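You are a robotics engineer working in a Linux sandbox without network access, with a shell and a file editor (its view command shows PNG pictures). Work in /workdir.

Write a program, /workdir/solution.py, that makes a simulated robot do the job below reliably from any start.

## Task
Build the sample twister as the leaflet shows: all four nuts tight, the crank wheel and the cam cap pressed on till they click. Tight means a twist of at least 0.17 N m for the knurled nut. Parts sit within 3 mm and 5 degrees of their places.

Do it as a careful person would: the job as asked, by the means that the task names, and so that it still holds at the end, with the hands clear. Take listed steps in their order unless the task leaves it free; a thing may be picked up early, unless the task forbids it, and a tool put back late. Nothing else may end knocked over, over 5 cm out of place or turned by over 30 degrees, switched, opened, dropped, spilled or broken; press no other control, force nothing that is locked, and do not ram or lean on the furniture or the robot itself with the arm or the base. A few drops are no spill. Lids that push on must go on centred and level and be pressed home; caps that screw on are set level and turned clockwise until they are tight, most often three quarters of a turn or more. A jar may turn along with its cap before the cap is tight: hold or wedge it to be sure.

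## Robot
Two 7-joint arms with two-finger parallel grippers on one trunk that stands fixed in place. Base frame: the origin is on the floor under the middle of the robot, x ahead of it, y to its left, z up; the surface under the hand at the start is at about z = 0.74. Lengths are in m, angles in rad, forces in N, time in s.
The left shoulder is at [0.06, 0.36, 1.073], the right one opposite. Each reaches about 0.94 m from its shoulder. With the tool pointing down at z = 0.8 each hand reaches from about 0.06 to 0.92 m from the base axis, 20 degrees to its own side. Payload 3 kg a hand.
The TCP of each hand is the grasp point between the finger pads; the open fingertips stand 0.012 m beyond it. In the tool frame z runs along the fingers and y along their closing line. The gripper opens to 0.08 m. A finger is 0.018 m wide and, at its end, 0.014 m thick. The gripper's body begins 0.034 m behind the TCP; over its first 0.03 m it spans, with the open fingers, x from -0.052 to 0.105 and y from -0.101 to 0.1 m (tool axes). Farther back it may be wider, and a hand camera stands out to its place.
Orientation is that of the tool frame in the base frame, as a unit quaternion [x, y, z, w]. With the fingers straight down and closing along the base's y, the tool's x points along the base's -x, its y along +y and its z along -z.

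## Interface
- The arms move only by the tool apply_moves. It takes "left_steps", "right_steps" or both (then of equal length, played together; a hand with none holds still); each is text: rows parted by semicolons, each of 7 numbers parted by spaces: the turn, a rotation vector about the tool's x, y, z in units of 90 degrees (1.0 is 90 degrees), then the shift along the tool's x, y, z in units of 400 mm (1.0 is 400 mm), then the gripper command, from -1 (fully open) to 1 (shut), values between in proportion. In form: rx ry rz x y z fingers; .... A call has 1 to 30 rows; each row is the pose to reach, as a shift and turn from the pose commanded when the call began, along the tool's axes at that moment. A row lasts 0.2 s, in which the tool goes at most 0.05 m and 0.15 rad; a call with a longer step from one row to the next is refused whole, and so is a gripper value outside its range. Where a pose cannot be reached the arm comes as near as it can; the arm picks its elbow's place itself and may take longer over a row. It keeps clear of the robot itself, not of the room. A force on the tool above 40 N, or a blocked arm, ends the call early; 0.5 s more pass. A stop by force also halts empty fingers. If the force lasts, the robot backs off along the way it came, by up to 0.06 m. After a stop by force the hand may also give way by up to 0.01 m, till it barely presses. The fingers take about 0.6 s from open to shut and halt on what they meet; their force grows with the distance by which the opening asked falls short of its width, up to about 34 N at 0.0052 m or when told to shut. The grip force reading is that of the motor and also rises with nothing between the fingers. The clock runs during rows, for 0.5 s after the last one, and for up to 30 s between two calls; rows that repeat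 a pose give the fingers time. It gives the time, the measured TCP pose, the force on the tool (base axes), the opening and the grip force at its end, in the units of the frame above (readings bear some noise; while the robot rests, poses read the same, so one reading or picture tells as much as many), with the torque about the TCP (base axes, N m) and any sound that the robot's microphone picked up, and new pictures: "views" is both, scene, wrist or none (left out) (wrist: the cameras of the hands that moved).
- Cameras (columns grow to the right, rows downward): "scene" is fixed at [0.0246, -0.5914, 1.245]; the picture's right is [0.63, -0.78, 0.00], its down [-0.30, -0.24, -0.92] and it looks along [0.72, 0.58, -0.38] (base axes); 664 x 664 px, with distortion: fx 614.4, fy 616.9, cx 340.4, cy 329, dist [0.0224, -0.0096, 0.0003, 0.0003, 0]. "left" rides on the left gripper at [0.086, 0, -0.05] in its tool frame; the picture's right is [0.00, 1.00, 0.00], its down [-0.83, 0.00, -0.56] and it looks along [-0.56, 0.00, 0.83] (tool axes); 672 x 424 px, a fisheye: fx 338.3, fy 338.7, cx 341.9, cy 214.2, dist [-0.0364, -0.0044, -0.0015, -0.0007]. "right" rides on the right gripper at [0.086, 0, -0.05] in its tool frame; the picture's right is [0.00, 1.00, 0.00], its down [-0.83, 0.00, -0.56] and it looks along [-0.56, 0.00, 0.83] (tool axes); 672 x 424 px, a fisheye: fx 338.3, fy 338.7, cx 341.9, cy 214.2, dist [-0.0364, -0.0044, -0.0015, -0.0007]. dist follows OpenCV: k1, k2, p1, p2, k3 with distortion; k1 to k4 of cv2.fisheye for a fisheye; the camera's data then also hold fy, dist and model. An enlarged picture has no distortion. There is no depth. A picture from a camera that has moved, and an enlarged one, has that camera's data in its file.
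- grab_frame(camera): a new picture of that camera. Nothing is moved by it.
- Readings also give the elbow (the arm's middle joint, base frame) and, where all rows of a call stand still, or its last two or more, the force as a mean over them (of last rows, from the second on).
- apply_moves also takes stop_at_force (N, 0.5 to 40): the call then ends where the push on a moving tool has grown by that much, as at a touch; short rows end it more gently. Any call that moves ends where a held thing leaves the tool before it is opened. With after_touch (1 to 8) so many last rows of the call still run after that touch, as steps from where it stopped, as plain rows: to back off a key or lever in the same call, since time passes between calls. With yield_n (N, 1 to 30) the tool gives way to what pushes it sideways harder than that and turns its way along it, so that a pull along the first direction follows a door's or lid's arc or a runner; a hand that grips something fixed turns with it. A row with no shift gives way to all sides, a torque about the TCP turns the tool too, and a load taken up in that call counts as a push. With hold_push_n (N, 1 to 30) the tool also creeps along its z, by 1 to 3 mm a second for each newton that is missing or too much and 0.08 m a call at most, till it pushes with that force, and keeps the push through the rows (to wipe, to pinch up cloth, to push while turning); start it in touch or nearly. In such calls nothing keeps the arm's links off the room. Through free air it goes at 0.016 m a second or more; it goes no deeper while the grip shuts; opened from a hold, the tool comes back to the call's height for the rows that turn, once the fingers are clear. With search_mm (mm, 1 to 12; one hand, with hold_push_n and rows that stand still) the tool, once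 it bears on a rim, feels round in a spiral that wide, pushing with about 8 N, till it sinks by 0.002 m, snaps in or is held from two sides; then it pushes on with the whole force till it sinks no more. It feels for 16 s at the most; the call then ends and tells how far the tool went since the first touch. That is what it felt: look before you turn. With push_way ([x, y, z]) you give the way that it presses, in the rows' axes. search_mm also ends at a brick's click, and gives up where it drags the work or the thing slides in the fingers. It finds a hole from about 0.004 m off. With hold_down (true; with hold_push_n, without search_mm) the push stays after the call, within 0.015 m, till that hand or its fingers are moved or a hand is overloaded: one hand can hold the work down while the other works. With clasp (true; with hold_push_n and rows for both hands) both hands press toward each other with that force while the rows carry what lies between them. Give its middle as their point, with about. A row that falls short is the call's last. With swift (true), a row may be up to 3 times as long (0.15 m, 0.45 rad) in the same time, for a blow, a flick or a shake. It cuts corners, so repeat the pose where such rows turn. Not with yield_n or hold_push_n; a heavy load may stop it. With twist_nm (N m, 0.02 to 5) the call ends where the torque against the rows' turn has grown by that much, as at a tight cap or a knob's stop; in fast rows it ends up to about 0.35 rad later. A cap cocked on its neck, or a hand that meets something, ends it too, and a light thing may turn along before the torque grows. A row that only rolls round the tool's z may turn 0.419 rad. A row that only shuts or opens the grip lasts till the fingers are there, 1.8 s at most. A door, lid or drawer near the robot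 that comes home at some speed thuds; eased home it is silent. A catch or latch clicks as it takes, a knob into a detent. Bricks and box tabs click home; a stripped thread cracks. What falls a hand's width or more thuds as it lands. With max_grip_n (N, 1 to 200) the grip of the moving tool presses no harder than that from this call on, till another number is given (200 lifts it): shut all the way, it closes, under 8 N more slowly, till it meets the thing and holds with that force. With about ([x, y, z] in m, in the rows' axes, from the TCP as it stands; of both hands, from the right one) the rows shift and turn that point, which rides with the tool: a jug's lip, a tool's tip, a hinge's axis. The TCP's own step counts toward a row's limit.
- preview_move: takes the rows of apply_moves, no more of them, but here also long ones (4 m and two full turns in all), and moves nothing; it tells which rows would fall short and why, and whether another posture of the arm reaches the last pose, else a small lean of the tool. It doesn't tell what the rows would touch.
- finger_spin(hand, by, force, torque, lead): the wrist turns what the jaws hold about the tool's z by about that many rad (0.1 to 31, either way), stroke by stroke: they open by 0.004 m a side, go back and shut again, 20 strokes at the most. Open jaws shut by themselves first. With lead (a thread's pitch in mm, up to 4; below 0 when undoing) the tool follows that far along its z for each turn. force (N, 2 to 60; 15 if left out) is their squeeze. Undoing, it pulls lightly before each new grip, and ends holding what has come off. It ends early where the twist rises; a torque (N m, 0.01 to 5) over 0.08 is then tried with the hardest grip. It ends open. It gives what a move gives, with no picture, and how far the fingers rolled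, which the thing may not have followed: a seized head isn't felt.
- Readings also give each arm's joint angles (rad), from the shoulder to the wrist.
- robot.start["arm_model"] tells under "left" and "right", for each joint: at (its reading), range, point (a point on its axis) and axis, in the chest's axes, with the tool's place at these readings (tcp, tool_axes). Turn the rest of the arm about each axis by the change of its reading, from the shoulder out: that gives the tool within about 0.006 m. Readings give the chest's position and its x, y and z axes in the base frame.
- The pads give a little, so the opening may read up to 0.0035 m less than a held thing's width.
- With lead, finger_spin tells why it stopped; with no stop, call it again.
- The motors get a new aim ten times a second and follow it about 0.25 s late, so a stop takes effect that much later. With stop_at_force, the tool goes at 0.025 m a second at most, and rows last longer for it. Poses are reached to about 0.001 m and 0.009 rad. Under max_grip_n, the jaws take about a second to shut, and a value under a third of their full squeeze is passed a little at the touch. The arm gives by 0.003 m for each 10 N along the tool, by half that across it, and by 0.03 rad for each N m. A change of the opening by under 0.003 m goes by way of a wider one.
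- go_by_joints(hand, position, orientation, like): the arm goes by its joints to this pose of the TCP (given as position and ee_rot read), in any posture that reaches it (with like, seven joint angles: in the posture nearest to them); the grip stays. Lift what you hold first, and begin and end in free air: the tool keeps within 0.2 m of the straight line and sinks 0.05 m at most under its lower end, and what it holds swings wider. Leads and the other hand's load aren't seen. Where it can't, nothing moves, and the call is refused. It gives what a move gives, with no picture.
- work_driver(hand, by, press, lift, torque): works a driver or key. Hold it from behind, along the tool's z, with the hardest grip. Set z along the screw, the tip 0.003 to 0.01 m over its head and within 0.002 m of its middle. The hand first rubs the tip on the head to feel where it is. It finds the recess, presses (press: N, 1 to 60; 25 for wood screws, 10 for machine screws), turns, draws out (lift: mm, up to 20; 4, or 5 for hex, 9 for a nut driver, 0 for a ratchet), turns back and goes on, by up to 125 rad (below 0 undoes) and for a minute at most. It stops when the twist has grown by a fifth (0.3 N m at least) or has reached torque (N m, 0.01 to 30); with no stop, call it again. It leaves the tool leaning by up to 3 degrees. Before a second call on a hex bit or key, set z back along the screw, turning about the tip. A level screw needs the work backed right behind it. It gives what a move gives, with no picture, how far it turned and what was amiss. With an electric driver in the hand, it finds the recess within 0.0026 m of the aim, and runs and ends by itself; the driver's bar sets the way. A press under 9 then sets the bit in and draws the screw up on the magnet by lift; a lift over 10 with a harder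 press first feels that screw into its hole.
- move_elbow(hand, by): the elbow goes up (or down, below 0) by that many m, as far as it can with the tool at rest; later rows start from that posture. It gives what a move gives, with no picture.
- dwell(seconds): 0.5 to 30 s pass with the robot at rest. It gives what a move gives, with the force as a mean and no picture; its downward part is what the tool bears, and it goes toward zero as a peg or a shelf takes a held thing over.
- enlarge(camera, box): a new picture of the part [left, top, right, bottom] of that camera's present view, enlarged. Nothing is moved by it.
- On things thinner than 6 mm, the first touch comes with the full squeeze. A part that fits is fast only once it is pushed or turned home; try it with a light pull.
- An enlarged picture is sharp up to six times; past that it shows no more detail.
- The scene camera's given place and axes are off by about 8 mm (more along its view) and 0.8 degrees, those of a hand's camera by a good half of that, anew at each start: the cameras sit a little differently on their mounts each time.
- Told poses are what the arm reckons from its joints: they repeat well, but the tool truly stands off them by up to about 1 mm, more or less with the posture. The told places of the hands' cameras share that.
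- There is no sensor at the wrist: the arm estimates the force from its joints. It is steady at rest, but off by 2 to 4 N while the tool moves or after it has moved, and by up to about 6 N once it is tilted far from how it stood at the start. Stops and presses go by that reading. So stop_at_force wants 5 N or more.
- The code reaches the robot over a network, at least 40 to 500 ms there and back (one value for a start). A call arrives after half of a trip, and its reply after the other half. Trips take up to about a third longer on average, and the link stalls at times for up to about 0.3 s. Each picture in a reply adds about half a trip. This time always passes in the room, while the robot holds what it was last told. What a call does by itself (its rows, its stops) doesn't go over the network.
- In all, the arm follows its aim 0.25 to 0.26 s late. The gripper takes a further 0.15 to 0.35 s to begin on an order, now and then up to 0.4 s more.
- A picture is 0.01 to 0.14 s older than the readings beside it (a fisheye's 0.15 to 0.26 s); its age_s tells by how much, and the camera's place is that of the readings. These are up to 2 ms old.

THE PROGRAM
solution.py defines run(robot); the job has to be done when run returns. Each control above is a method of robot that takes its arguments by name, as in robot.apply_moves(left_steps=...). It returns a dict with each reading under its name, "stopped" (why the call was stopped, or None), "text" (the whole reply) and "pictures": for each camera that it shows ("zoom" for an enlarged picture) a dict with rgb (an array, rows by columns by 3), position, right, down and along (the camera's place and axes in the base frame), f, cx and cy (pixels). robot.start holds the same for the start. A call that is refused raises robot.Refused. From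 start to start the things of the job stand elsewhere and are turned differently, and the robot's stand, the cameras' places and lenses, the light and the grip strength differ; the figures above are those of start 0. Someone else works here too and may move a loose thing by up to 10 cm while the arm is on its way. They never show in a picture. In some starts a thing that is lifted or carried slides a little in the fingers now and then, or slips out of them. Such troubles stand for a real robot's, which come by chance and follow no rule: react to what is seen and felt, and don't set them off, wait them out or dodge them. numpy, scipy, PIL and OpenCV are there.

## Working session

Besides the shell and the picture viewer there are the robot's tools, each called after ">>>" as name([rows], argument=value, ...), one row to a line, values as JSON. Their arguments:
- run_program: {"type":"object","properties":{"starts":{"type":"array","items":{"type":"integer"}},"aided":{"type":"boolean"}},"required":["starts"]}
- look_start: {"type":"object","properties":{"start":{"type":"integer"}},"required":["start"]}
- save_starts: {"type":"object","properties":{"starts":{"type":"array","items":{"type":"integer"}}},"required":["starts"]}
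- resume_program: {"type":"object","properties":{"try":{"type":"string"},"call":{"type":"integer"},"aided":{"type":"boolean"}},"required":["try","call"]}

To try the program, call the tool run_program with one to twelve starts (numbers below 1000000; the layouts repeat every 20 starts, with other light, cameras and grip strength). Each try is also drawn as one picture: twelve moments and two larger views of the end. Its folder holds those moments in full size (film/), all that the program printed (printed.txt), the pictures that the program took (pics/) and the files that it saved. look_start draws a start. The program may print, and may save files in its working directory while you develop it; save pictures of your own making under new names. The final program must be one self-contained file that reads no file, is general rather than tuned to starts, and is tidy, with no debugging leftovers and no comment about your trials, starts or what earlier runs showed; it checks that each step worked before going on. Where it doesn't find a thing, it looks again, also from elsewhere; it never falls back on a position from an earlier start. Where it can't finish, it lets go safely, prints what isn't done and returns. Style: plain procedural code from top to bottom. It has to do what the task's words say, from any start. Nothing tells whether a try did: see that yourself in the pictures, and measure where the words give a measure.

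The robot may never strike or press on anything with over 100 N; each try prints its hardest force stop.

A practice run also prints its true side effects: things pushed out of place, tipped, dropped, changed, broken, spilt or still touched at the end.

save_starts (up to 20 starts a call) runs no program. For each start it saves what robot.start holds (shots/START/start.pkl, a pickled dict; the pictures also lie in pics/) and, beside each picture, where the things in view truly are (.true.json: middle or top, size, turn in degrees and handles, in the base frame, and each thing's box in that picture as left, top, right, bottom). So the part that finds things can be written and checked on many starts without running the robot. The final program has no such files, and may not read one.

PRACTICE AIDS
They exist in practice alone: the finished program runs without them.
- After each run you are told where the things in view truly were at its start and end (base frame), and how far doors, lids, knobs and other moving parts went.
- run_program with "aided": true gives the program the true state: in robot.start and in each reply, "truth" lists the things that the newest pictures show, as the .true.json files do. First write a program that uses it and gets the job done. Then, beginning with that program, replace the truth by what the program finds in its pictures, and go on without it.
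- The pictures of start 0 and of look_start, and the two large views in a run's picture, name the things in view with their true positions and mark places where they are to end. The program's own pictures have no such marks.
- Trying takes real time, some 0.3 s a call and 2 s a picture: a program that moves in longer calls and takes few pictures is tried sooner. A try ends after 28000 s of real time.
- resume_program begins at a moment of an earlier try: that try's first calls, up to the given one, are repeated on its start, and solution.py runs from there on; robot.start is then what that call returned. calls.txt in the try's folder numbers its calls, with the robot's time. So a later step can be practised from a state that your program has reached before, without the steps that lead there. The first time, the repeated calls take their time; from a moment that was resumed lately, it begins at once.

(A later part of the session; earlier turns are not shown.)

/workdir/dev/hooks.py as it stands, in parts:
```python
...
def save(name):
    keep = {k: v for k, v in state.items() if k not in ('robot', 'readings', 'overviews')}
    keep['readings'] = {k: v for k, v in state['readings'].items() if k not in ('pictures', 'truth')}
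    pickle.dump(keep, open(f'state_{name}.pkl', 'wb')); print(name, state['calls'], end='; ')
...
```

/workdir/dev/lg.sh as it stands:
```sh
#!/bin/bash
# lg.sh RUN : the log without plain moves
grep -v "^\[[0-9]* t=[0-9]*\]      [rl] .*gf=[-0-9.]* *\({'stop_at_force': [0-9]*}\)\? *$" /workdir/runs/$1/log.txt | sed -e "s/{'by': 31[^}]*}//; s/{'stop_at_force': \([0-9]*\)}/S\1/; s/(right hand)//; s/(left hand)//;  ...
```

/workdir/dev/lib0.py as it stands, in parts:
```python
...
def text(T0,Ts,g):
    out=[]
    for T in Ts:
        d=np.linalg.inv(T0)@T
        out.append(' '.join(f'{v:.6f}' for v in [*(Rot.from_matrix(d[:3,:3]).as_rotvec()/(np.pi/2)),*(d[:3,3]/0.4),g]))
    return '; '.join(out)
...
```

View /workdir/runs/031_start212/film.png

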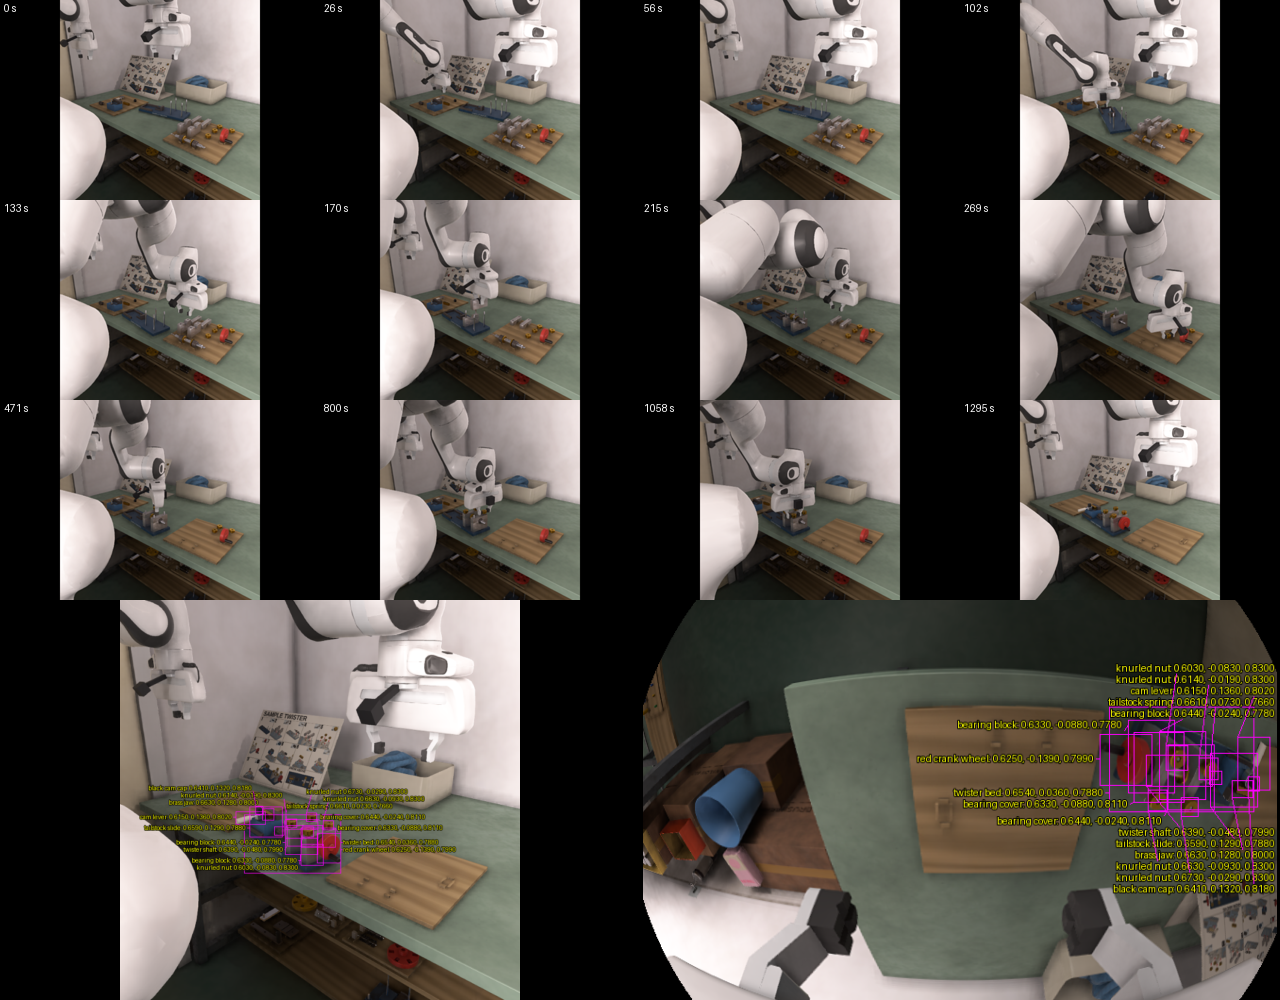

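```bash
cd /workdir; ls runs/031_start212; grep -n "finger_spin" runs/031_start212/calls.txt | head -8 | cut -c1-260; grep -c . runs/031_start212/calls.txt; grep -i "click\|left the\|thud\|force" runs/031_start212/calls.txt | grep -v finger_spin | grep -iv "stop_at_force" | head | cut -c1-200
```

```text
calls.txt
film
film.png
pics
printed.txt
solution.py
167:167 342.9 s finger_spin
168:168 404.8 s finger_spin
169:169 440.8 s finger_spin
170:170 457.1 s finger_spin
171:171 471.0 s finger_spin
214:214 597.9 s finger_spin
215:215 660.0 s finger_spin
216:216 702.3 s finger_spin
382
```

>>> run_program(starts=[216,217,218,219,220,221,222,223])

```text
start 216: the program ran to its end; ended at 1283 s after 379 calls; force stops 0; side effects: none; picture: runs/032_start216/film.png
truly, at the start (base frame, m): twister bed middle [0.857, 0.026, 0.788], turned -102.0 degrees; bearing block middle [0.715, -0.181, 0.771], turned -88.0 degrees; bearing cover middle [0.822, -0.177, 0.76], turned -88.0 degrees; bearing block middle [0.717, -0.236, 0.771], turned -88.0 degrees; bearing cover middle [0.824, -0.232, 0.76], turned -88.0 degrees; twister shaft middle [0.627, -0.259, 0.764], turned 2.0 degrees; tailstock slide middle [0.658, 0.3, 0.781], turned -87.0 degrees; tailstock spring middle [0.643, 0.424, 0.759], turned -177.0 degrees; brass jaw middle [0.748, 0.304, 0.757], turned -87.0 degrees; cam lever middle [0.777, 0.42, 0.756], turned -87.0 degrees; knurled nut middle [0.844, -0.296, 0.757], turned -88.0 degrees; knurled nut middle [0.792, -0.298, 0.757], turned -88.0 degrees; knurled nut middle [0.846, -0.356, 0.757], turned -88.0 degrees; knurled nut middle [0.729, -0.3, 0.757], turned -88.0 degrees; red crank wheel middle [0.75, -0.378, 0.778], turned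 -178.0 degrees; black cam cap middle [0.823, 0.307, 0.757], turned -87.0 degrees
truly, at the end (base frame, m): twister bed middle [0.655, 0.04, 0.788], turned -97.0 degrees; bearing block middle [0.648, -0.02, 0.778], turned -97.0 degrees; bearing cover middle [0.648, -0.02, 0.811], turned -97.0 degrees; bearing block middle [0.641, -0.084, 0.778], turned -97.0 degrees; bearing cover middle [0.641, -0.084, 0.811], turned -97.0 degrees; twister shaft middle [0.645, -0.044, 0.799], turned -7.0 degrees; tailstock slide middle [0.654, 0.132, 0.788], turned -97.0 degrees; tailstock spring middle [0.66, 0.076, 0.766], turned 173.0 degrees; brass jaw middle [0.658, 0.131, 0.8], turned -97.0 degrees; cam lever middle [0.61, 0.136, 0.802], turned -96.0 degrees; knurled nut middle [0.67, -0.088, 0.83], turned -151.0 degrees; knurled nut middle [0.618, -0.016, 0.83], turned -151.0 degrees; knurled nut middle [0.611, -0.081, 0.83], turned -152.0 degrees; knurled nut middle [0.678, -0.023, 0.83], turned -96.0 degrees; red crank wheel middle [0.635, -0.136, 0.799], turned 173.0 degrees; black cam cap middle [0.636, 0.134, 0.818], turned -76.0 degrees
The twister is built.

start 217: the program ran to its end; ended at 1318 s after 357 calls; force stops 0; side effects: none; picture: runs/032_start217/film.png
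truly, at the start (base frame, m): twister bed middle [0.818, 0.069, 0.788], turned -101.0 degrees; bearing block middle [0.721, -0.185, 0.771], turned -90.0 degrees; bearing cover middle [0.828, -0.185, 0.76], turned -90.0 degrees; bearing block middle [0.721, -0.24, 0.771], turned -90.0 degrees; bearing cover middle [0.828, -0.24, 0.76], turned -90.0 degrees; twister shaft middle [0.631, -0.26, 0.764], turned 0.0 degrees; tailstock slide middle [0.656, 0.31, 0.781], turned -90.0 degrees; tailstock spring middle [0.647, 0.435, 0.759], turned 180.0 degrees; brass jaw middle [0.746, 0.31, 0.757], turned -90.0 degrees; cam lever middle [0.781, 0.425, 0.756], turned -90.0 degrees; knurled nut middle [0.846, -0.305, 0.757], turned -90.0 degrees; knurled nut middle [0.794, -0.305, 0.757], turned -90.0 degrees; knurled nut middle [0.846, -0.365, 0.757], turned -90.0 degrees; knurled nut middle [0.731, -0.305, 0.757], turned -90.0 degrees; red crank wheel middle [0.749, -0.383, 0.778], turned 180.0 degrees; black cam cap middle [0.821, 0.31, 0.757], turned -90.0 degrees
truly, at the end (base frame, m): twister bed middle [0.652, 0.041, 0.788], turned -104.0 degrees; bearing block middle [0.637, -0.018, 0.778], turned -104.0 degrees; bearing cover middle [0.637, -0.018, 0.811], turned -104.0 degrees; bearing block middle [0.622, -0.081, 0.778], turned -104.0 degrees; bearing cover middle [0.622, -0.081, 0.811], turned -104.0 degrees; twister shaft middle [0.632, -0.041, 0.799], turned 166.0 degrees; tailstock slide middle [0.662, 0.133, 0.788], turned -104.0 degrees; tailstock spring middle [0.66, 0.076, 0.766], turned 166.0 degrees; brass jaw middle [0.665, 0.131, 0.8], turned -104.0 degrees; cam lever middle [0.619, 0.143, 0.802], turned -103.0 degrees; knurled nut middle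 [0.652, -0.088, 0.83], turned -151.0 degrees; knurled nut middle [0.608, -0.011, 0.83], turned -158.0 degrees; knurled nut middle [0.593, -0.074, 0.83], turned -160.0 degrees; knurled nut middle [0.667, -0.025, 0.83], turned -120.0 degrees; red crank wheel middle [0.61, -0.131, 0.799], turned 166.0 degrees; black cam cap middle [0.644, 0.137, 0.818], turned -88.0 degrees
The twister is built.

start 218: the program ran to its end; ended at 1317 s after 402 calls; force stops 0; side effects: none; picture: runs/032_start218/film.png
truly, at the start (base frame, m): twister bed middle [0.816, 0.041, 0.788], turned -104.0 degrees; bearing block middle [0.721, -0.185, 0.771], turned -90.0 degrees; bearing cover middle [0.828, -0.185, 0.76], turned -90.0 degrees; bearing block middle [0.721, -0.24, 0.771], turned -90.0 degrees; bearing cover middle [0.828, -0.24, 0.76], turned -90.0 degrees; twister shaft middle [0.631, -0.26, 0.764], turned 0.0 degrees; tailstock slide middle [0.657, 0.304, 0.781], turned -93.0 degrees; tailstock spring middle [0.655, 0.429, 0.759], turned 177.0 degrees; brass jaw middle [0.747, 0.299, 0.757], turned -93.0 degrees; cam lever middle [0.788, 0.412, 0.756], turned -93.0 degrees; knurled nut middle [0.846, -0.305, 0.757], turned -90.0 degrees; knurled nut middle [0.794, -0.305, 0.757], turned -90.0 degrees; knurled nut middle [0.846, -0.365, 0.757], turned -90.0 degrees; knurled nut middle [0.731, -0.305, 0.757], turned -90.0 degrees; red crank wheel middle [0.749, -0.383, 0.778], turned 180.0 degrees; black cam cap middle [0.822, 0.295, 0.757], turned -93.0 degrees
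truly, at the end (base frame, m): twister bed middle [0.647, 0.041, 0.788], turned -93.0 degrees; bearing block middle [0.643, -0.019, 0.778], turned -93.0 degrees; bearing cover middle [0.643, -0.02, 0.811], turned -93.0 degrees; bearing block middle [0.64, -0.084, 0.778], turned -93.0 degrees; bearing cover middle [0.64, -0.084, 0.811], turned -93.0 degrees; twister shaft middle [0.642, -0.044, 0.799], turned -3.0 degrees; tailstock slide middle [0.64, 0.133, 0.788], turned -93.0 degrees; tailstock spring middle [0.649, 0.077, 0.766], turned 178.0 degrees; brass jaw middle [0.645, 0.133, 0.8], turned -93.0 degrees; cam lever middle [0.596, 0.136, 0.802], turned -93.0 degrees; knurled nut middle [0.67, -0.086, 0.83], turned -152.0 degrees; knurled nut middle [0.614, -0.018, 0.83], turned -155.0 degrees; knurled nut middle [0.61, -0.083, 0.83], turned -156.0 degrees; knurled nut middle [0.673, -0.021, 0.83], turned 162.0 degrees; red crank wheel middle [0.638, -0.136, 0.799], turned 177.0 degrees; black cam cap middle [0.622, 0.134, 0.818], turned -81.0 degrees
The twister is built.

start 219: the program ran to its end; ended at 1698 s after 434 calls; force stops 0; side effects: none; picture: runs/032_start219/film.png
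truly, at the start (base frame, m): twister bed middle [0.812, 0.067, 0.788], turned -100.0 degrees; bearing block middle [0.727, -0.185, 0.771], turned -95.0 degrees; bearing cover middle [0.833, -0.194, 0.76], turned -95.0 degrees; bearing block middle [0.722, -0.24, 0.771], turned -95.0 degrees; bearing cover middle [0.829, -0.249, 0.76], turned -95.0 degrees; twister shaft middle [0.631, -0.252, 0.764], turned -5.0 degrees; tailstock slide middle [0.656, 0.312, 0.781], turned -90.0 degrees; tailstock spring middle [0.645, 0.437, 0.759], turned -180.0 degrees; brass jaw middle [0.746, 0.313, 0.757], turned -90.0 degrees; cam lever middle [0.779, 0.428, 0.756], turned -90.0 degrees; knurled nut middle [0.841, -0.315, 0.757], turned -95.0 degrees; knurled nut middle [0.789, -0.311, 0.757], turned -95.0 degrees; knurled nut middle [0.836, -0.375, 0.757], turned -95.0 degrees; knurled nut middle [0.726, -0.305, 0.757], turned -95.0 degrees; red crank wheel middle [0.738, -0.384, 0.778], turned 175.0 degrees; black cam cap middle [0.821, 0.313, 0.757], turned -90.0 degrees
truly, at the end (base frame, m): twister bed middle [0.646, 0.052, 0.788], turned -94.0 degrees; bearing block middle [0.642, -0.008, 0.778], turned -94.0 degrees; bearing cover middle [0.642, -0.008, 0.811], turned -94.0 degrees; bearing block middle [0.638, -0.073, 0.778], turned -94.0 degrees; bearing cover middle [0.638, -0.073, 0.811], turned -94.0 degrees; twister shaft middle [0.64, -0.032, 0.799], turned -3.0 degrees; tailstock slide middle [0.64, 0.145, 0.788], turned -94.0 degrees; tailstock spring middle [0.647, 0.09, 0.766], turned 176.0 degrees; brass jaw middle [0.644, 0.145, 0.8], turned -94.0 degrees; cam lever middle [0.596, 0.148, 0.802], turned -94.0 degrees; knurled nut middle [0.668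, -0.075, 0.83], turned -153.0 degrees; knurled nut middle [0.612, -0.006, 0.83], turned -157.0 degrees; knurled nut middle [0.608, -0.071, 0.83], turned -167.0 degrees; knurled nut middle [0.672, -0.01, 0.83], turned 162.0 degrees; red crank wheel middle [0.635, -0.124, 0.799], turned 177.0 degrees; black cam cap middle [0.622, 0.146, 0.818], turned -79.0 degrees
The twister is built.

start 220: the program ran to its end; ended at 1324 s after 355 calls; force stops 0; side effects: none; picture: runs/032_start220/film.png
truly, at the start (base frame, m): twister bed middle [0.826, 0.053, 0.788], turned -104.0 degrees; bearing block middle [0.721, -0.187, 0.771], turned -90.0 degrees; bearing cover middle [0.828, -0.187, 0.76], turned -90.0 degrees; bearing block middle [0.721, -0.242, 0.771], turned -90.0 degrees; bearing cover middle [0.828, -0.242, 0.76], turned -90.0 degrees; twister shaft middle [0.631, -0.262, 0.764], turned 0.0 degrees; tailstock slide middle [0.656, 0.31, 0.781], turned -90.0 degrees; tailstock spring middle [0.647, 0.435, 0.759], turned 180.0 degrees; brass jaw middle [0.746, 0.31, 0.757], turned -90.0 degrees; cam lever middle [0.781, 0.425, 0.756], turned -90.0 degrees; knurled nut middle [0.846, -0.307, 0.757], turned -90.0 degrees; knurled nut middle [0.794, -0.307, 0.757], turned -90.0 degrees; knurled nut middle [0.846, -0.367, 0.757], turned -90.0 degrees; knurled nut middle [0.731, -0.307, 0.757], turned -90.0 degrees; red crank wheel middle [0.749, -0.385, 0.778], turned 180.0 degrees; black cam cap middle [0.821, 0.31, 0.757], turned -90.0 degrees
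truly, at the end (base frame, m): twister bed middle [0.647, 0.043, 0.788], turned -95.0 degrees; bearing block middle [0.642, -0.016, 0.778], turned -95.0 degrees; bearing cover middle [0.641, -0.016, 0.811], turned -95.0 degrees; bearing block middle [0.636, -0.081, 0.778], turned -95.0 degrees; bearing cover middle [0.636, -0.081, 0.811], turned -95.0 degrees; twister shaft middle [0.639, -0.041, 0.799], turned -5.0 degrees; tailstock slide middle [0.643, 0.136, 0.788], turned -95.0 degrees; tailstock spring middle [0.651, 0.08, 0.766], turned 175.0 degrees; brass jaw middle [0.648, 0.135, 0.8], turned -95.0 degrees; cam lever middle [0.599, 0.14, 0.802], turned -95.0 degrees; knurled nut middle [0.666, -0.084, 0.83], turned -141.0 degrees; knurled nut middle [0.612, -0.014, 0.83], turned -151.0 degrees; knurled nut middle [0.606, -0.079, 0.83], turned -158.0 degrees; knurled nut middle [0.671, -0.019, 0.83], turned -100.0 degrees; red crank wheel middle [0.632, -0.133, 0.799], turned 175.0 degrees; black cam cap middle [0.625, 0.138, 0.818], turned -81.0 degrees
The twister is built.

start 221: the program ran to its end; ended at 1357 s after 365 calls; force stops 0; side effects: none; picture: runs/032_start221/film.png
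truly, at the start (base frame, m): twister bed middle [0.879, 0.026, 0.788], turned -69.0 degrees; bearing block middle [0.721, -0.185, 0.771], turned -90.0 degrees; bearing cover middle [0.828, -0.185, 0.76], turned -90.0 degrees; bearing block middle [0.721, -0.24, 0.771], turned -90.0 degrees; bearing cover middle [0.828, -0.24, 0.76], turned -90.0 degrees; twister shaft middle [0.631, -0.26, 0.764], turned 0.0 degrees; tailstock slide middle [0.656, 0.303, 0.781], turned -96.0 degrees; tailstock spring middle [0.659, 0.428, 0.759], turned 174.0 degrees; brass jaw middle [0.745, 0.294, 0.757], turned -96.0 degrees; cam lever middle [0.791, 0.405, 0.756], turned -96.0 degrees; knurled nut middle [0.846, -0.305, 0.757], turned -90.0 degrees; knurled nut middle [0.794, -0.305, 0.757], turned -90.0 degrees; knurled nut middle [0.846, -0.365, 0.757], turned -90.0 degrees; knurled nut middle [0.731, -0.305, 0.757], turned -90.0 degrees; red crank wheel middle [0.749, -0.383, 0.778], turned 180.0 degrees; black cam cap middle [0.82, 0.286, 0.757], turned -96.0 degrees
truly, at the end (base frame, m): twister bed middle [0.657, 0.037, 0.788], turned -90.0 degrees; bearing block middle [0.657, -0.023, 0.778], turned -90.0 degrees; bearing cover middle [0.657, -0.023, 0.811], turned -90.0 degrees; bearing block middle [0.657, -0.088, 0.778], turned -90.0 degrees; bearing cover middle [0.657, -0.088, 0.811], turned -90.0 degrees; twister shaft middle [0.657, -0.048, 0.799], turned 0.0 degrees; tailstock slide middle [0.646, 0.129, 0.788], turned -90.0 degrees; tailstock spring middle [0.657, 0.073, 0.766], turned 180.0 degrees; brass jaw middle [0.65, 0.129, 0.8], turned -90.0 degrees; cam lever middle [0.602, 0.129, 0.802], turned -90.0 degrees; knurled nut middle [0.686, -0.088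, 0.83], turned -152.0 degrees; knurled nut middle [0.627, -0.023, 0.83], turned -149.0 degrees; knurled nut middle [0.626, -0.088, 0.83], turned -150.0 degrees; knurled nut middle [0.687, -0.023, 0.83], turned 165.0 degrees; red crank wheel middle [0.657, -0.14, 0.799], turned 180.0 degrees; black cam cap middle [0.627, 0.129, 0.818], turned -81.0 degrees
The twister is built.

start 222: the program ran to its end; ended at 1296 s after 365 calls; force stops 0; side effects: none; picture: runs/032_start222/film.png
truly, at the start (base frame, m): twister bed middle [0.844, 0.057, 0.788], turned -91.0 degrees; bearing block middle [0.721, -0.185, 0.771], turned -90.0 degrees; bearing cover middle [0.828, -0.185, 0.76], turned -90.0 degrees; bearing block middle [0.721, -0.24, 0.771], turned -90.0 degrees; bearing cover middle [0.828, -0.24, 0.76], turned -90.0 degrees; twister shaft middle [0.631, -0.26, 0.764], turned 0.0 degrees; tailstock slide middle [0.668, 0.291, 0.781], turned -90.0 degrees; tailstock spring middle [0.658, 0.416, 0.759], turned -180.0 degrees; brass jaw middle [0.758, 0.292, 0.757], turned -90.0 degrees; cam lever middle [0.792, 0.407, 0.756], turned -90.0 degrees; knurled nut middle [0.846, -0.305, 0.757], turned -90.0 degrees; knurled nut middle [0.794, -0.305, 0.757], turned -90.0 degrees; knurled nut middle [0.846, -0.365, 0.757], turned -90.0 degrees; knurled nut middle [0.731, -0.305, 0.757], turned -90.0 degrees; red crank wheel middle [0.749, -0.383, 0.778], turned 180.0 degrees; black cam cap middle [0.833, 0.292, 0.757], turned -90.0 degrees
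truly, at the end (base frame, m): twister bed middle [0.649, 0.028, 0.788], turned -94.0 degrees; bearing block middle [0.644, -0.032, 0.778], turned -94.0 degrees; bearing cover middle [0.644, -0.032, 0.811], turned -94.0 degrees; bearing block middle [0.64, -0.097, 0.778], turned -94.0 degrees; bearing cover middle [0.639, -0.097, 0.811], turned -94.0 degrees; twister shaft middle [0.643, -0.056, 0.799], turned -4.0 degrees; tailstock slide middle [0.645, 0.121, 0.788], turned -94.0 degrees; tailstock spring middle [0.653, 0.064, 0.766], turned 176.0 degrees; brass jaw middle [0.649, 0.121, 0.8], turned -94.0 degrees; cam lever middle [0.601, 0.124, 0.802], turned -95.0 degrees; knurled nut middle [0.67, -0.099, 0.83], turned -145.0 degrees; knurled nut middle [0.615, -0.03, 0.83], turned -152.0 degrees; knurled nut middle [0.61, -0.095, 0.83], turned -152.0 degrees; knurled nut middle [0.674, -0.034, 0.83], turned -105.0 degrees; red crank wheel middle [0.636, -0.148, 0.799], turned 175.0 degrees; black cam cap middle [0.626, 0.122, 0.818], turned -78.0 degrees
The twister is built.

start 223: the program ran to its end; ended at 1314 s after 381 calls; force stops 0; side effects: none; picture: runs/032_start223/film.png
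truly, at the start (base frame, m): twister bed middle [0.844, 0.04, 0.788], turned -102.0 degrees; bearing block middle [0.716, -0.185, 0.771], turned -87.0 degrees; bearing cover middle [0.823, -0.178, 0.76], turned -87.0 degrees; bearing block middle [0.719, -0.239, 0.771], turned -87.0 degrees; bearing cover middle [0.826, -0.233, 0.76], turned -87.0 degrees; twister shaft middle [0.63, -0.265, 0.764], turned 3.0 degrees; tailstock slide middle [0.661, 0.293, 0.781], turned -87.0 degrees; tailstock spring middle [0.646, 0.418, 0.759], turned -177.0 degrees; brass jaw middle [0.751, 0.298, 0.757], turned -87.0 degrees; cam lever middle [0.78, 0.415, 0.756], turned -87.0 degrees; knurled nut middle [0.848, -0.297, 0.757], turned -87.0 degrees; knurled nut middle [0.796, -0.3, 0.757], turned -87.0 degrees; knurled nut middle [0.851, -0.357, 0.757], turned -87.0 degrees; knurled nut middle [0.733, -0.304, 0.757], turned -87.0 degrees; red crank wheel middle [0.756, -0.381, 0.778], turned -177.0 degrees; black cam cap middle [0.826, 0.302, 0.757], turned -87.0 degrees
truly, at the end (base frame, m): twister bed middle [0.648, 0.04, 0.788], turned -95.0 degrees; bearing block middle [0.643, -0.02, 0.778], turned -95.0 degrees; bearing cover middle [0.643, -0.02, 0.811], turned -95.0 degrees; bearing block middle [0.638, -0.085, 0.778], turned -95.0 degrees; bearing cover middle [0.638, -0.085, 0.811], turned -95.0 degrees; twister shaft middle [0.641, -0.045, 0.8], turned -5.0 degrees; tailstock slide middle [0.644, 0.132, 0.788], turned -94.0 degrees; tailstock spring middle [0.65, 0.076, 0.766], turned -5.0 degrees; brass jaw middle [0.648, 0.132, 0.8], turned -94.0 degrees; cam lever middle [0.6, 0.136, 0.802], turned -95.0 degrees; knurled nut middle [0.668, -0.087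, 0.83], turned -135.0 degrees; knurled nut middle [0.613, -0.018, 0.83], turned -156.0 degrees; knurled nut middle [0.608, -0.083, 0.83], turned -155.0 degrees; knurled nut middle [0.673, -0.023, 0.83], turned -98.0 degrees; red crank wheel middle [0.633, -0.137, 0.8], turned 174.0 degrees; black cam cap middle [0.626, 0.133, 0.818], turned -77.0 degrees
The twister is built.
```

```bash
cd /workdir; for d in runs/031_* runs/032_*; do echo "$(basename $d) pics=$(grep -c 'enlarge\|grab_frame' $d/calls.txt) spins=$(grep -c finger_spin $d/calls.txt) previews=$(grep -c preview $d/calls.txt) calls=$(grep -c . $d/calls.txt)"; done; grep -n "finger_spin\|enlarge" runs/032_start219/calls.txt | awk '{printf "%s:%s:%s ", $1, $2, substr($4,1,1)}' | sed 's/[0-9]*:\([0-9]*:\)/\1/g' | cut -c1-1800
```

```text
031_start208 pics=63 spins=16 previews=0 calls=354
031_start209 pics=63 spins=16 previews=0 calls=354
031_start210 pics=63 spins=16 previews=0 calls=355
031_start211 pics=63 spins=16 previews=0 calls=353
031_start212 pics=70 spins=17 previews=0 calls=382
031_start213 pics=64 spins=18 previews=0 calls=363
031_start214 pics=63 spins=19 previews=0 calls=360
031_start215 pics=65 spins=16 previews=0 calls=376
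032_start216 pics=65 spins=19 previews=0 calls=379
032_start217 pics=63 spins=17 previews=0 calls=357
032_start218 pics=77 spins=16 previews=0 calls=402
032_start219 pics=91 spins=20 previews=0 calls=434
032_start220 pics=63 spins=19 previews=0 calls=355
032_start221 pics=64 spins=18 previews=0 calls=365
032_start222 pics=64 spins=18 previews=0 calls=365
032_start223 pics=73 spins=17 previews=0 calls=381
9:13.4:e 11:17.1:e 13:22.4:e 15:28.4:e 17:33.3:e 20:39.5:e 22:43.3:e 24:48.6:e 26:54.6:e 28:59.5:e 31:72.4:e 41:100.8:e 52:132.2:e 54:138.7:e 57:147.5:e 65:161.3:e 67:165.4:e 69:169.5:e 71:172.6:e 73:176.7:e 75:180.8:e 78:192.3:e 84:202.3:e 94:222.9:e 97:227.8:e 103:238.0:e 113:258.4:e 116:265.2:e 122:275.7:e 131:289.7:e 134:296.3:e 140:306.3:e 149:321.9:e 152:327.3:e 158:337.5:e 167:353.2:e 170:359.1:e 176:370.2:e 185:443.5:f 186:503.9:f 187:539.6:f 188:555.3:f 192:561.5:e 195:566.8:e 201:578.0:e 207:647.4:f 208:708.2:f 209:777.4:f 210:837.7:f 211:866.4:f 212:893.3:f 216:898.2:e 219:901.1:e 221:902.9:e 223:904.6:e 225:906.3:e 227:908.2:e 229:909.9:e 231:911.6:e 233:916.8:e 235:918.4:e 237:920.2:e 239:925.1:e 241:926.8:e 243:928.5:e 246:938.7:e 248:945.4:e 250:949.1:e 252:951.9:e 254:955.6:e 256:959.3:e 260:972.4:e 265:1052.9:f 266:1065.6:f 270:1071.7:e 273:1077.5:e 279:1088.5:e 285:1158.6:f 286:1220.1:f 287:1255.4:f 288:1268.2:f 292:1274.0:e 295:1279.4:e 301:1290.6:e 307:1361.6:f 308:1422.0:f 309:1457.5:f 310:1470.5:f 314:1476.7:e 317:1483.0:e 323:1493.9:e 333:1511.3:e 336:1519.4:e 339:1527.7:e 345:1538.6:e 354:1552.2:e 357:1558.7:e 363:1569.8:e 372:1589.8:e 375:1595.6:e 381:1606.3:e 391:1621.8:e 394:1627.8:e 400:1639.1:e 411:1657.4:e 414:1664.2:e 420:1674.8:e 431:1692.0:e 433:1694.4:e 
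```

View /workdir/runs/032_start219/film.png

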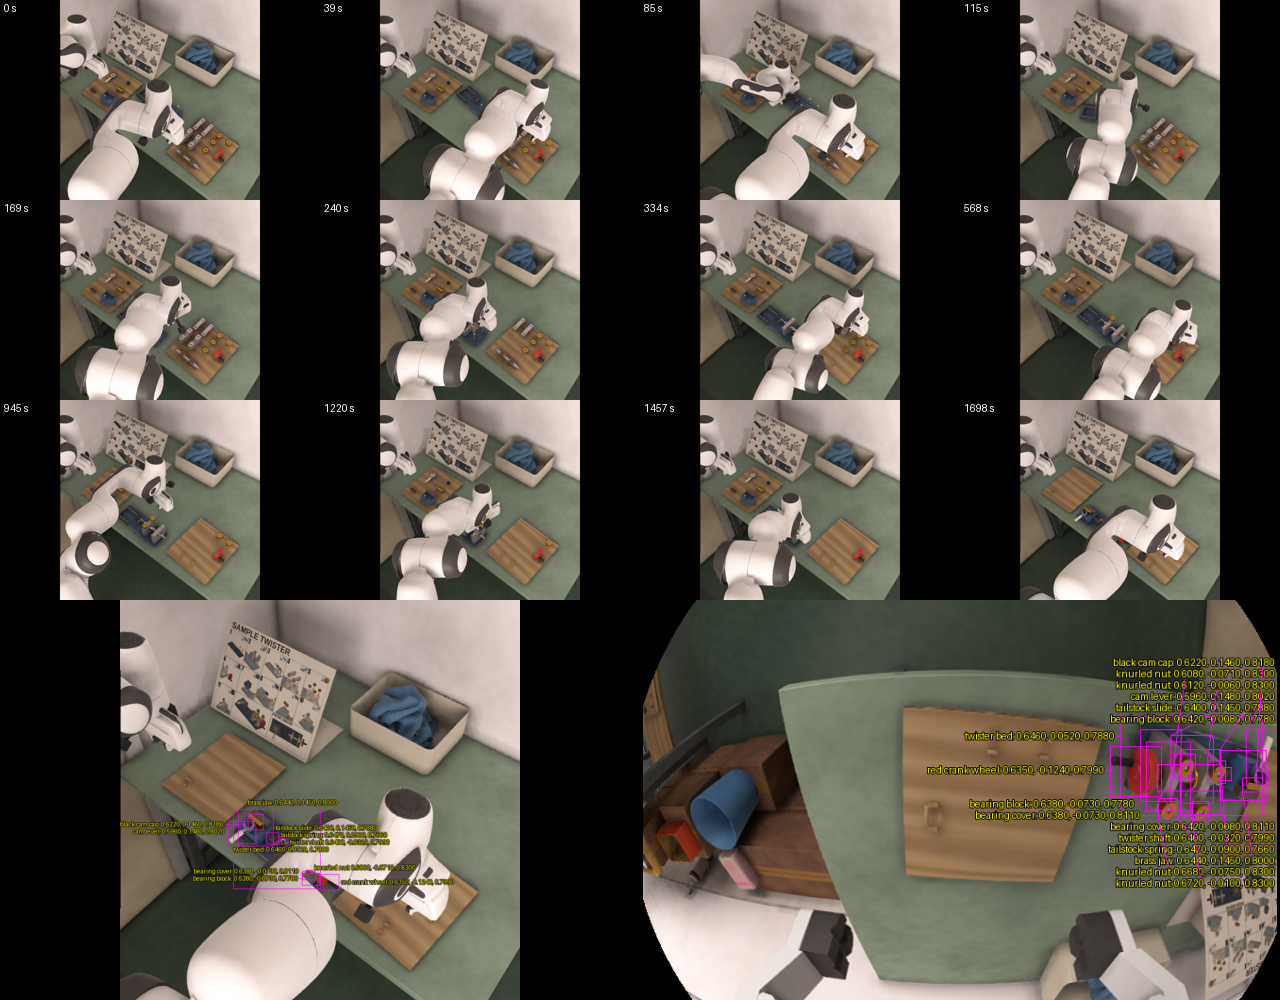

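```bash
cd /workdir && md5sum solution.py dev/final_031.py && wc -l solution.py && python3 -c "import ast;ast.parse(open('solution.py').read());print('parses')" && grep -nE "open\(|pickle|truth|imwrite|imread|\.save\(|np\.load" solution.py; ls runs | tail -20; for d in runs/031_* runs/032_*; do echo "$d: $(tr '\n' ' ' < $d/printed.txt | cut -c1-200)"; done
```

```text
ce78881455000176e0628ce34314137f  solution.py
ce78881455000176e0628ce34314137f  dev/final_031.py
1977 solution.py
parses
030_start178
030_start179
030_start180
030_start181
031_start208
031_start209
031_start210
031_start211
031_start212
031_start213
031_start214
031_start215
032_start216
032_start217
032_start218
032_start219
032_start220
032_start221
032_start222
032_start223
runs/031_start208: The twister is built. 
runs/031_start209: The twister is built. 
runs/031_start210: The twister is built. 
runs/031_start211: The twister is built. 
runs/031_start212: The twister is built. 
runs/031_start213: The twister is built. 
runs/031_start214: The twister is built. 
runs/031_start215: The twister is built. 
runs/032_start216: The twister is built. 
runs/032_start217: The twister is built. 
runs/032_start218: The twister is built. 
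runs/032_start219: The twister is built. 
runs/032_start220: The twister is built. 
runs/032_start221: The twister is built. 
runs/032_start222: The twister is built. 
runs/032_start223: The twister is built. 
```

```bash
cd /workdir && for s in 031_start212 032_start218 032_start219 032_start223 032_start220; do echo "== $s"; ls runs/$s; wc -l runs/$s/calls.txt; ls runs/$s/pics | grep png | tr '\n' ' '; echo; done; cat dev/ev.sh
```

```text
== 031_start212
calls.txt
film
film.png
pics
printed.txt
solution.py
382 runs/031_start212/calls.txt
000_left.png 000_right.png 000_scene.png 003_left.png 007_right.png 011_zoom.png 013_zoom.png 016_zoom.png 018_zoom.png 021_zoom.png 025_zoom.png 027_zoom.png 030_zoom.png 032_zoom.png 035_zoom.png 039_zoom.png 055_zoom.png 070_zoom.png 074_zoom.png 078_zoom.png 085_zoom.png 096_zoom.png 100_zoom.png 106_zoom.png 118_zoom.png 122_zoom.png 128_zoom.png 138_zoom.png 142_zoom.png 148_zoom.png 158_zoom.png 162_zoom.png 168_zoom.png 178_zoom.png 181_zoom.png 188_zoom.png 209_zoom.png 212_zoom.png 220_zoom.png 222_zoom.png 225_zoom.png 227_zoom.png 229_zoom.png 231_zoom.png 234_zoom.png 241_zoom.png 260_zoom.png 263_zoom.png 269_zoom.png 285_zoom.png 288_zoom.png 294_zoom.png 310_zoom.png 313_zoom.png 319_zoom.png 329_zoom.png 332_zoom.png 335_zoom.png 341_zoom.png 351_zoom.png 354_zoom.png 360_zoom.png 369_zoom.png 372_zoom.png 378_zoom.png 387_zoom.png 391_zoom.png 397_zoom.png 406_zoom.png 409_zoom.png 415_zoom.png 426_zoom.png 428_zoom.png 
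== 032_start218
calls.txt
film
film.png
pics
printed.txt
solution.py
402 runs/032_start218/calls.txt
000_left.png 000_right.png 000_scene.png 003_left.png 007_right.png 010_zoom.png 013_zoom.png 015_zoom.png 018_zoom.png 020_zoom.png 024_zoom.png 027_zoom.png 029_zoom.png 032_zoom.png 034_zoom.png 038_zoom.png 052_zoom.png 067_zoom.png 069_zoom.png 073_zoom.png 080_zoom.png 092_zoom.png 096_zoom.png 103_zoom.png 114_zoom.png 118_zoom.png 127_zoom.png 129_zoom.png 131_zoom.png 133_zoom.png 136_zoom.png 138_zoom.png 142_zoom.png 148_zoom.png 158_zoom.png 162_zoom.png 168_zoom.png 178_zoom.png 181_zoom.png 188_zoom.png 197_zoom.png 201_zoom.png 209_zoom.png 211_zoom.png 214_zoom.png 216_zoom.png 218_zoom.png 220_zoom.png 224_zoom.png 230_zoom.png 250_zoom.png 253_zoom.png 260_zoom.png 276_zoom.png 279_zoom.png 285_zoom.png 305_zoom.png 308_zoom.png 314_zoom.png 331_zoom.png 334_zoom.png 340_zoom.png 350_zoom.png 353_zoom.png 356_zoom.png 362_zoom.png 374_zoom.png 377_zoom.png 383_zoom.png 392_zoom.png 395_zoom.png 401_zoom.png 411_zoom.png 414_zoom.png 420_zoom.png 429_zoom.png 432_zoom.png 438_zoom.png 449_zoom.png 451_zoom.png 
== 032_start219
calls.txt
film
film.png
pics
printed.txt
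solution.py
434 runs/032_start219/calls.txt
000_left.png 000_right.png 000_scene.png 003_left.png 007_right.png 011_zoom.png 013_zoom.png 016_zoom.png 019_zoom.png 021_zoom.png 026_zoom.png 028_zoom.png 031_zoom.png 034_zoom.png 036_zoom.png 041_zoom.png 055_zoom.png 070_zoom.png 072_zoom.png 076_zoom.png 086_zoom.png 088_zoom.png 090_zoom.png 093_zoom.png 095_zoom.png 098_zoom.png 102_zoom.png 108_zoom.png 120_zoom.png 124_zoom.png 130_zoom.png 142_zoom.png 145_zoom.png 152_zoom.png 162_zoom.png 165_zoom.png 172_zoom.png 182_zoom.png 185_zoom.png 192_zoom.png 202_zoom.png 205_zoom.png 211_zoom.png 231_zoom.png 234_zoom.png 241_zoom.png 261_zoom.png 264_zoom.png 266_zoom.png 268_zoom.png 270_zoom.png 272_zoom.png 274_zoom.png 276_zoom.png 278_zoom.png 280_zoom.png 282_zoom.png 284_zoom.png 286_zoom.png 288_zoom.png 291_zoom.png 294_zoom.png 296_zoom.png 298_zoom.png 300_zoom.png 302_zoom.png 306_zoom.png 317_zoom.png 320_zoom.png 326_zoom.png 341_zoom.png 344_zoom.png 351_zoom.png 366_zoom.png 369_zoom.png 375_zoom.png 385_zoom.png 388_zoom.png 391_zoom.png 398_zoom.png 407_zoom.png 410_zoom.png 416_zoom.png 425_zoom.png 428_zoom.png 434_zoom.png 445_zoom.png 448_zoom.png 454_zoom.png 465_zoom.png 468_zoom.png 474_zoom.png 485_zoom.png 487_zoom.png 
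== 032_start223
calls.txt
film
film.png
pics
printed.txt
solution.py
381 runs/032_start223/calls.txt
000_left.png 000_right.png 000_scene.png 003_left.png 007_right.png 010_zoom.png 013_zoom.png 015_zoom.png 018_zoom.png 020_zoom.png 024_zoom.png 026_zoom.png 029_zoom.png 031_zoom.png 034_zoom.png 038_zoom.png 052_zoom.png 067_zoom.png 069_zoom.png 073_zoom.png 080_zoom.png 092_zoom.png 096_zoom.png 102_zoom.png 114_zoom.png 118_zoom.png 124_zoom.png 134_zoom.png 138_zoom.png 145_zoom.png 155_zoom.png 158_zoom.png 164_zoom.png 174_zoom.png 178_zoom.png 184_zoom.png 201_zoom.png 205_zoom.png 213_zoom.png 215_zoom.png 217_zoom.png 219_zoom.png 222_zoom.png 224_zoom.png 226_zoom.png 228_zoom.png 230_zoom.png 233_zoom.png 240_zoom.png 256_zoom.png 259_zoom.png 265_zoom.png 282_zoom.png 285_zoom.png 291_zoom.png 309_zoom.png 312_zoom.png 318_zoom.png 328_zoom.png 331_zoom.png 334_zoom.png 340_zoom.png 351_zoom.png 354_zoom.png 360_zoom.png 369_zoom.png 372_zoom.png 378_zoom.png 388_zoom.png 391_zoom.png 397_zoom.png 406_zoom.png 409_zoom.png 415_zoom.png 426_zoom.png 428_zoom.png 
== 032_start220
calls.txt
film
film.png
pics
printed.txt
solution.py
355 runs/032_start220/calls.txt
000_left.png 000_right.png 000_scene.png 003_left.png 007_right.png 011_zoom.png 014_zoom.png 017_zoom.png 020_zoom.png 022_zoom.png 027_zoom.png 029_zoom.png 032_zoom.png 035_zoom.png 037_zoom.png 042_zoom.png 056_zoom.png 071_zoom.png 073_zoom.png 077_zoom.png 084_zoom.png 096_zoom.png 100_zoom.png 107_zoom.png 118_zoom.png 122_zoom.png 128_zoom.png 138_zoom.png 142_zoom.png 149_zoom.png 159_zoom.png 162_zoom.png 169_zoom.png 180_zoom.png 183_zoom.png 190_zoom.png 206_zoom.png 209_zoom.png 216_zoom.png 232_zoom.png 235_zoom.png 241_zoom.png 256_zoom.png 260_zoom.png 266_zoom.png 285_zoom.png 288_zoom.png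 294_zoom.png 304_zoom.png 307_zoom.png 311_zoom.png 317_zoom.png 326_zoom.png 329_zoom.png 335_zoom.png 345_zoom.png 348_zoom.png 354_zoom.png 363_zoom.png 366_zoom.png 372_zoom.png 381_zoom.png 385_zoom.png 391_zoom.png 402_zoom.png 404_zoom.png 
#!/bin/bash
# ev.sh RUN [from-call] [to-call]: the events of a run
/workdir/dev/lg.sh $1 250 | grep "=====\|DROP\|LOST\|inspect\|review\| turn \|nudge\|STUCK\|left the\|refused\|Error\|heard\|left -\?[3-9]\.\|left [1-9][0-9]$X" | sed 's/np.float32//; s/array//; s/ (the readings.*//; s/; the commanded.*//; s/ t=[0-9]*//; s/\([0-9][0-9]\)\.[0-9]*/\1/g; s/F=\[[^]]*\] //' | awk -v a=${2:-0} -v b=${3:-99999} '{n=substr($1,2)+0; if(n>=a&&n<=b)print}' | cut -c1-${W:-140}
```

```bash
cd /workdir && cat > /tmp/sheet.py <<'E'
from PIL import Image, ImageDraw
rows=[("031_start212",[209,212,220,222,231,234,241]),
      ("032_start218",[114,118,127,129,138,142,148]),
      ("032_start218",[197,201,209,211,220,224,230]),
      ("032_start219",[72,76,86,88,98,102,108]),
      ("032_start219",[231,234,241,261,264,302,306]),
      ("032_start223",[201,205,213,215,230,233,240])]
W,H=280,230
im=Image.new("RGB",(W*7,H*len(rows)),"white")
d=ImageDraw.Draw(im)
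for r,(run,ns) in enumerate(rows):
    for c,n in enumerate(ns):
        p=Image.open(f"runs/{run}/pics/{n:03d}_zoom.png").convert("RGB"); p.thumbnail((W-4,H-16))
        im.paste(p,(c*W,r*H+14)); d.text((c*W+2,r*H+1),f"{run[-3:]} #{n}",fill="black")
im.save("/workdir/dev/final_searches.png")
E
python3 /tmp/sheet.py; echo 212; sed -n 186,200p runs/031_start212/calls.txt | cut -c1-170; echo 218; sed -n 100,113p runs/032_start218/calls.txt | cut -c1-170; echo 219;  sed -n 62,76p runs/032_start219/calls.txt | cut -c1-170
```

```text
212
186 491.0 s enlarge
187 494.2 s apply_moves
188 494.2 s enlarge
189 497.4 s apply_moves
190 497.5 s enlarge
191 499.7 s apply_moves
192 499.7 s enlarge
193 502.9 s apply_moves
194 503.0 s enlarge
195 506.2 s apply_moves
196 506.2 s enlarge
197 512.8 s apply_moves
198 518.8 s apply_moves
199 518.9 s enlarge
200 520.0 s apply_moves
218
100 194.8 s apply_moves
101 195.6 s apply_moves
102 197.6 s apply_moves
103 197.8 s enlarge
104 201.1 s apply_moves
105 201.2 s enlarge
106 204.5 s apply_moves
107 204.6 s enlarge
108 206.9 s apply_moves
109 207.0 s enlarge
110 210.3 s apply_moves
111 210.4 s enlarge
112 213.7 s apply_moves
113 213.8 s enlarge
219
62 156.3 s apply_moves
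63 157.4 s apply_moves
64 160.9 s apply_moves
65 161.3 s enlarge
66 165.0 s apply_moves
67 165.4 s enlarge
68 169.1 s apply_moves
69 169.5 s enlarge
70 172.2 s apply_moves
71 172.6 s enlarge
72 176.3 s apply_moves
73 176.7 s enlarge
74 180.4 s apply_moves
75 180.8 s enlarge
76 188.2 s apply_moves
```

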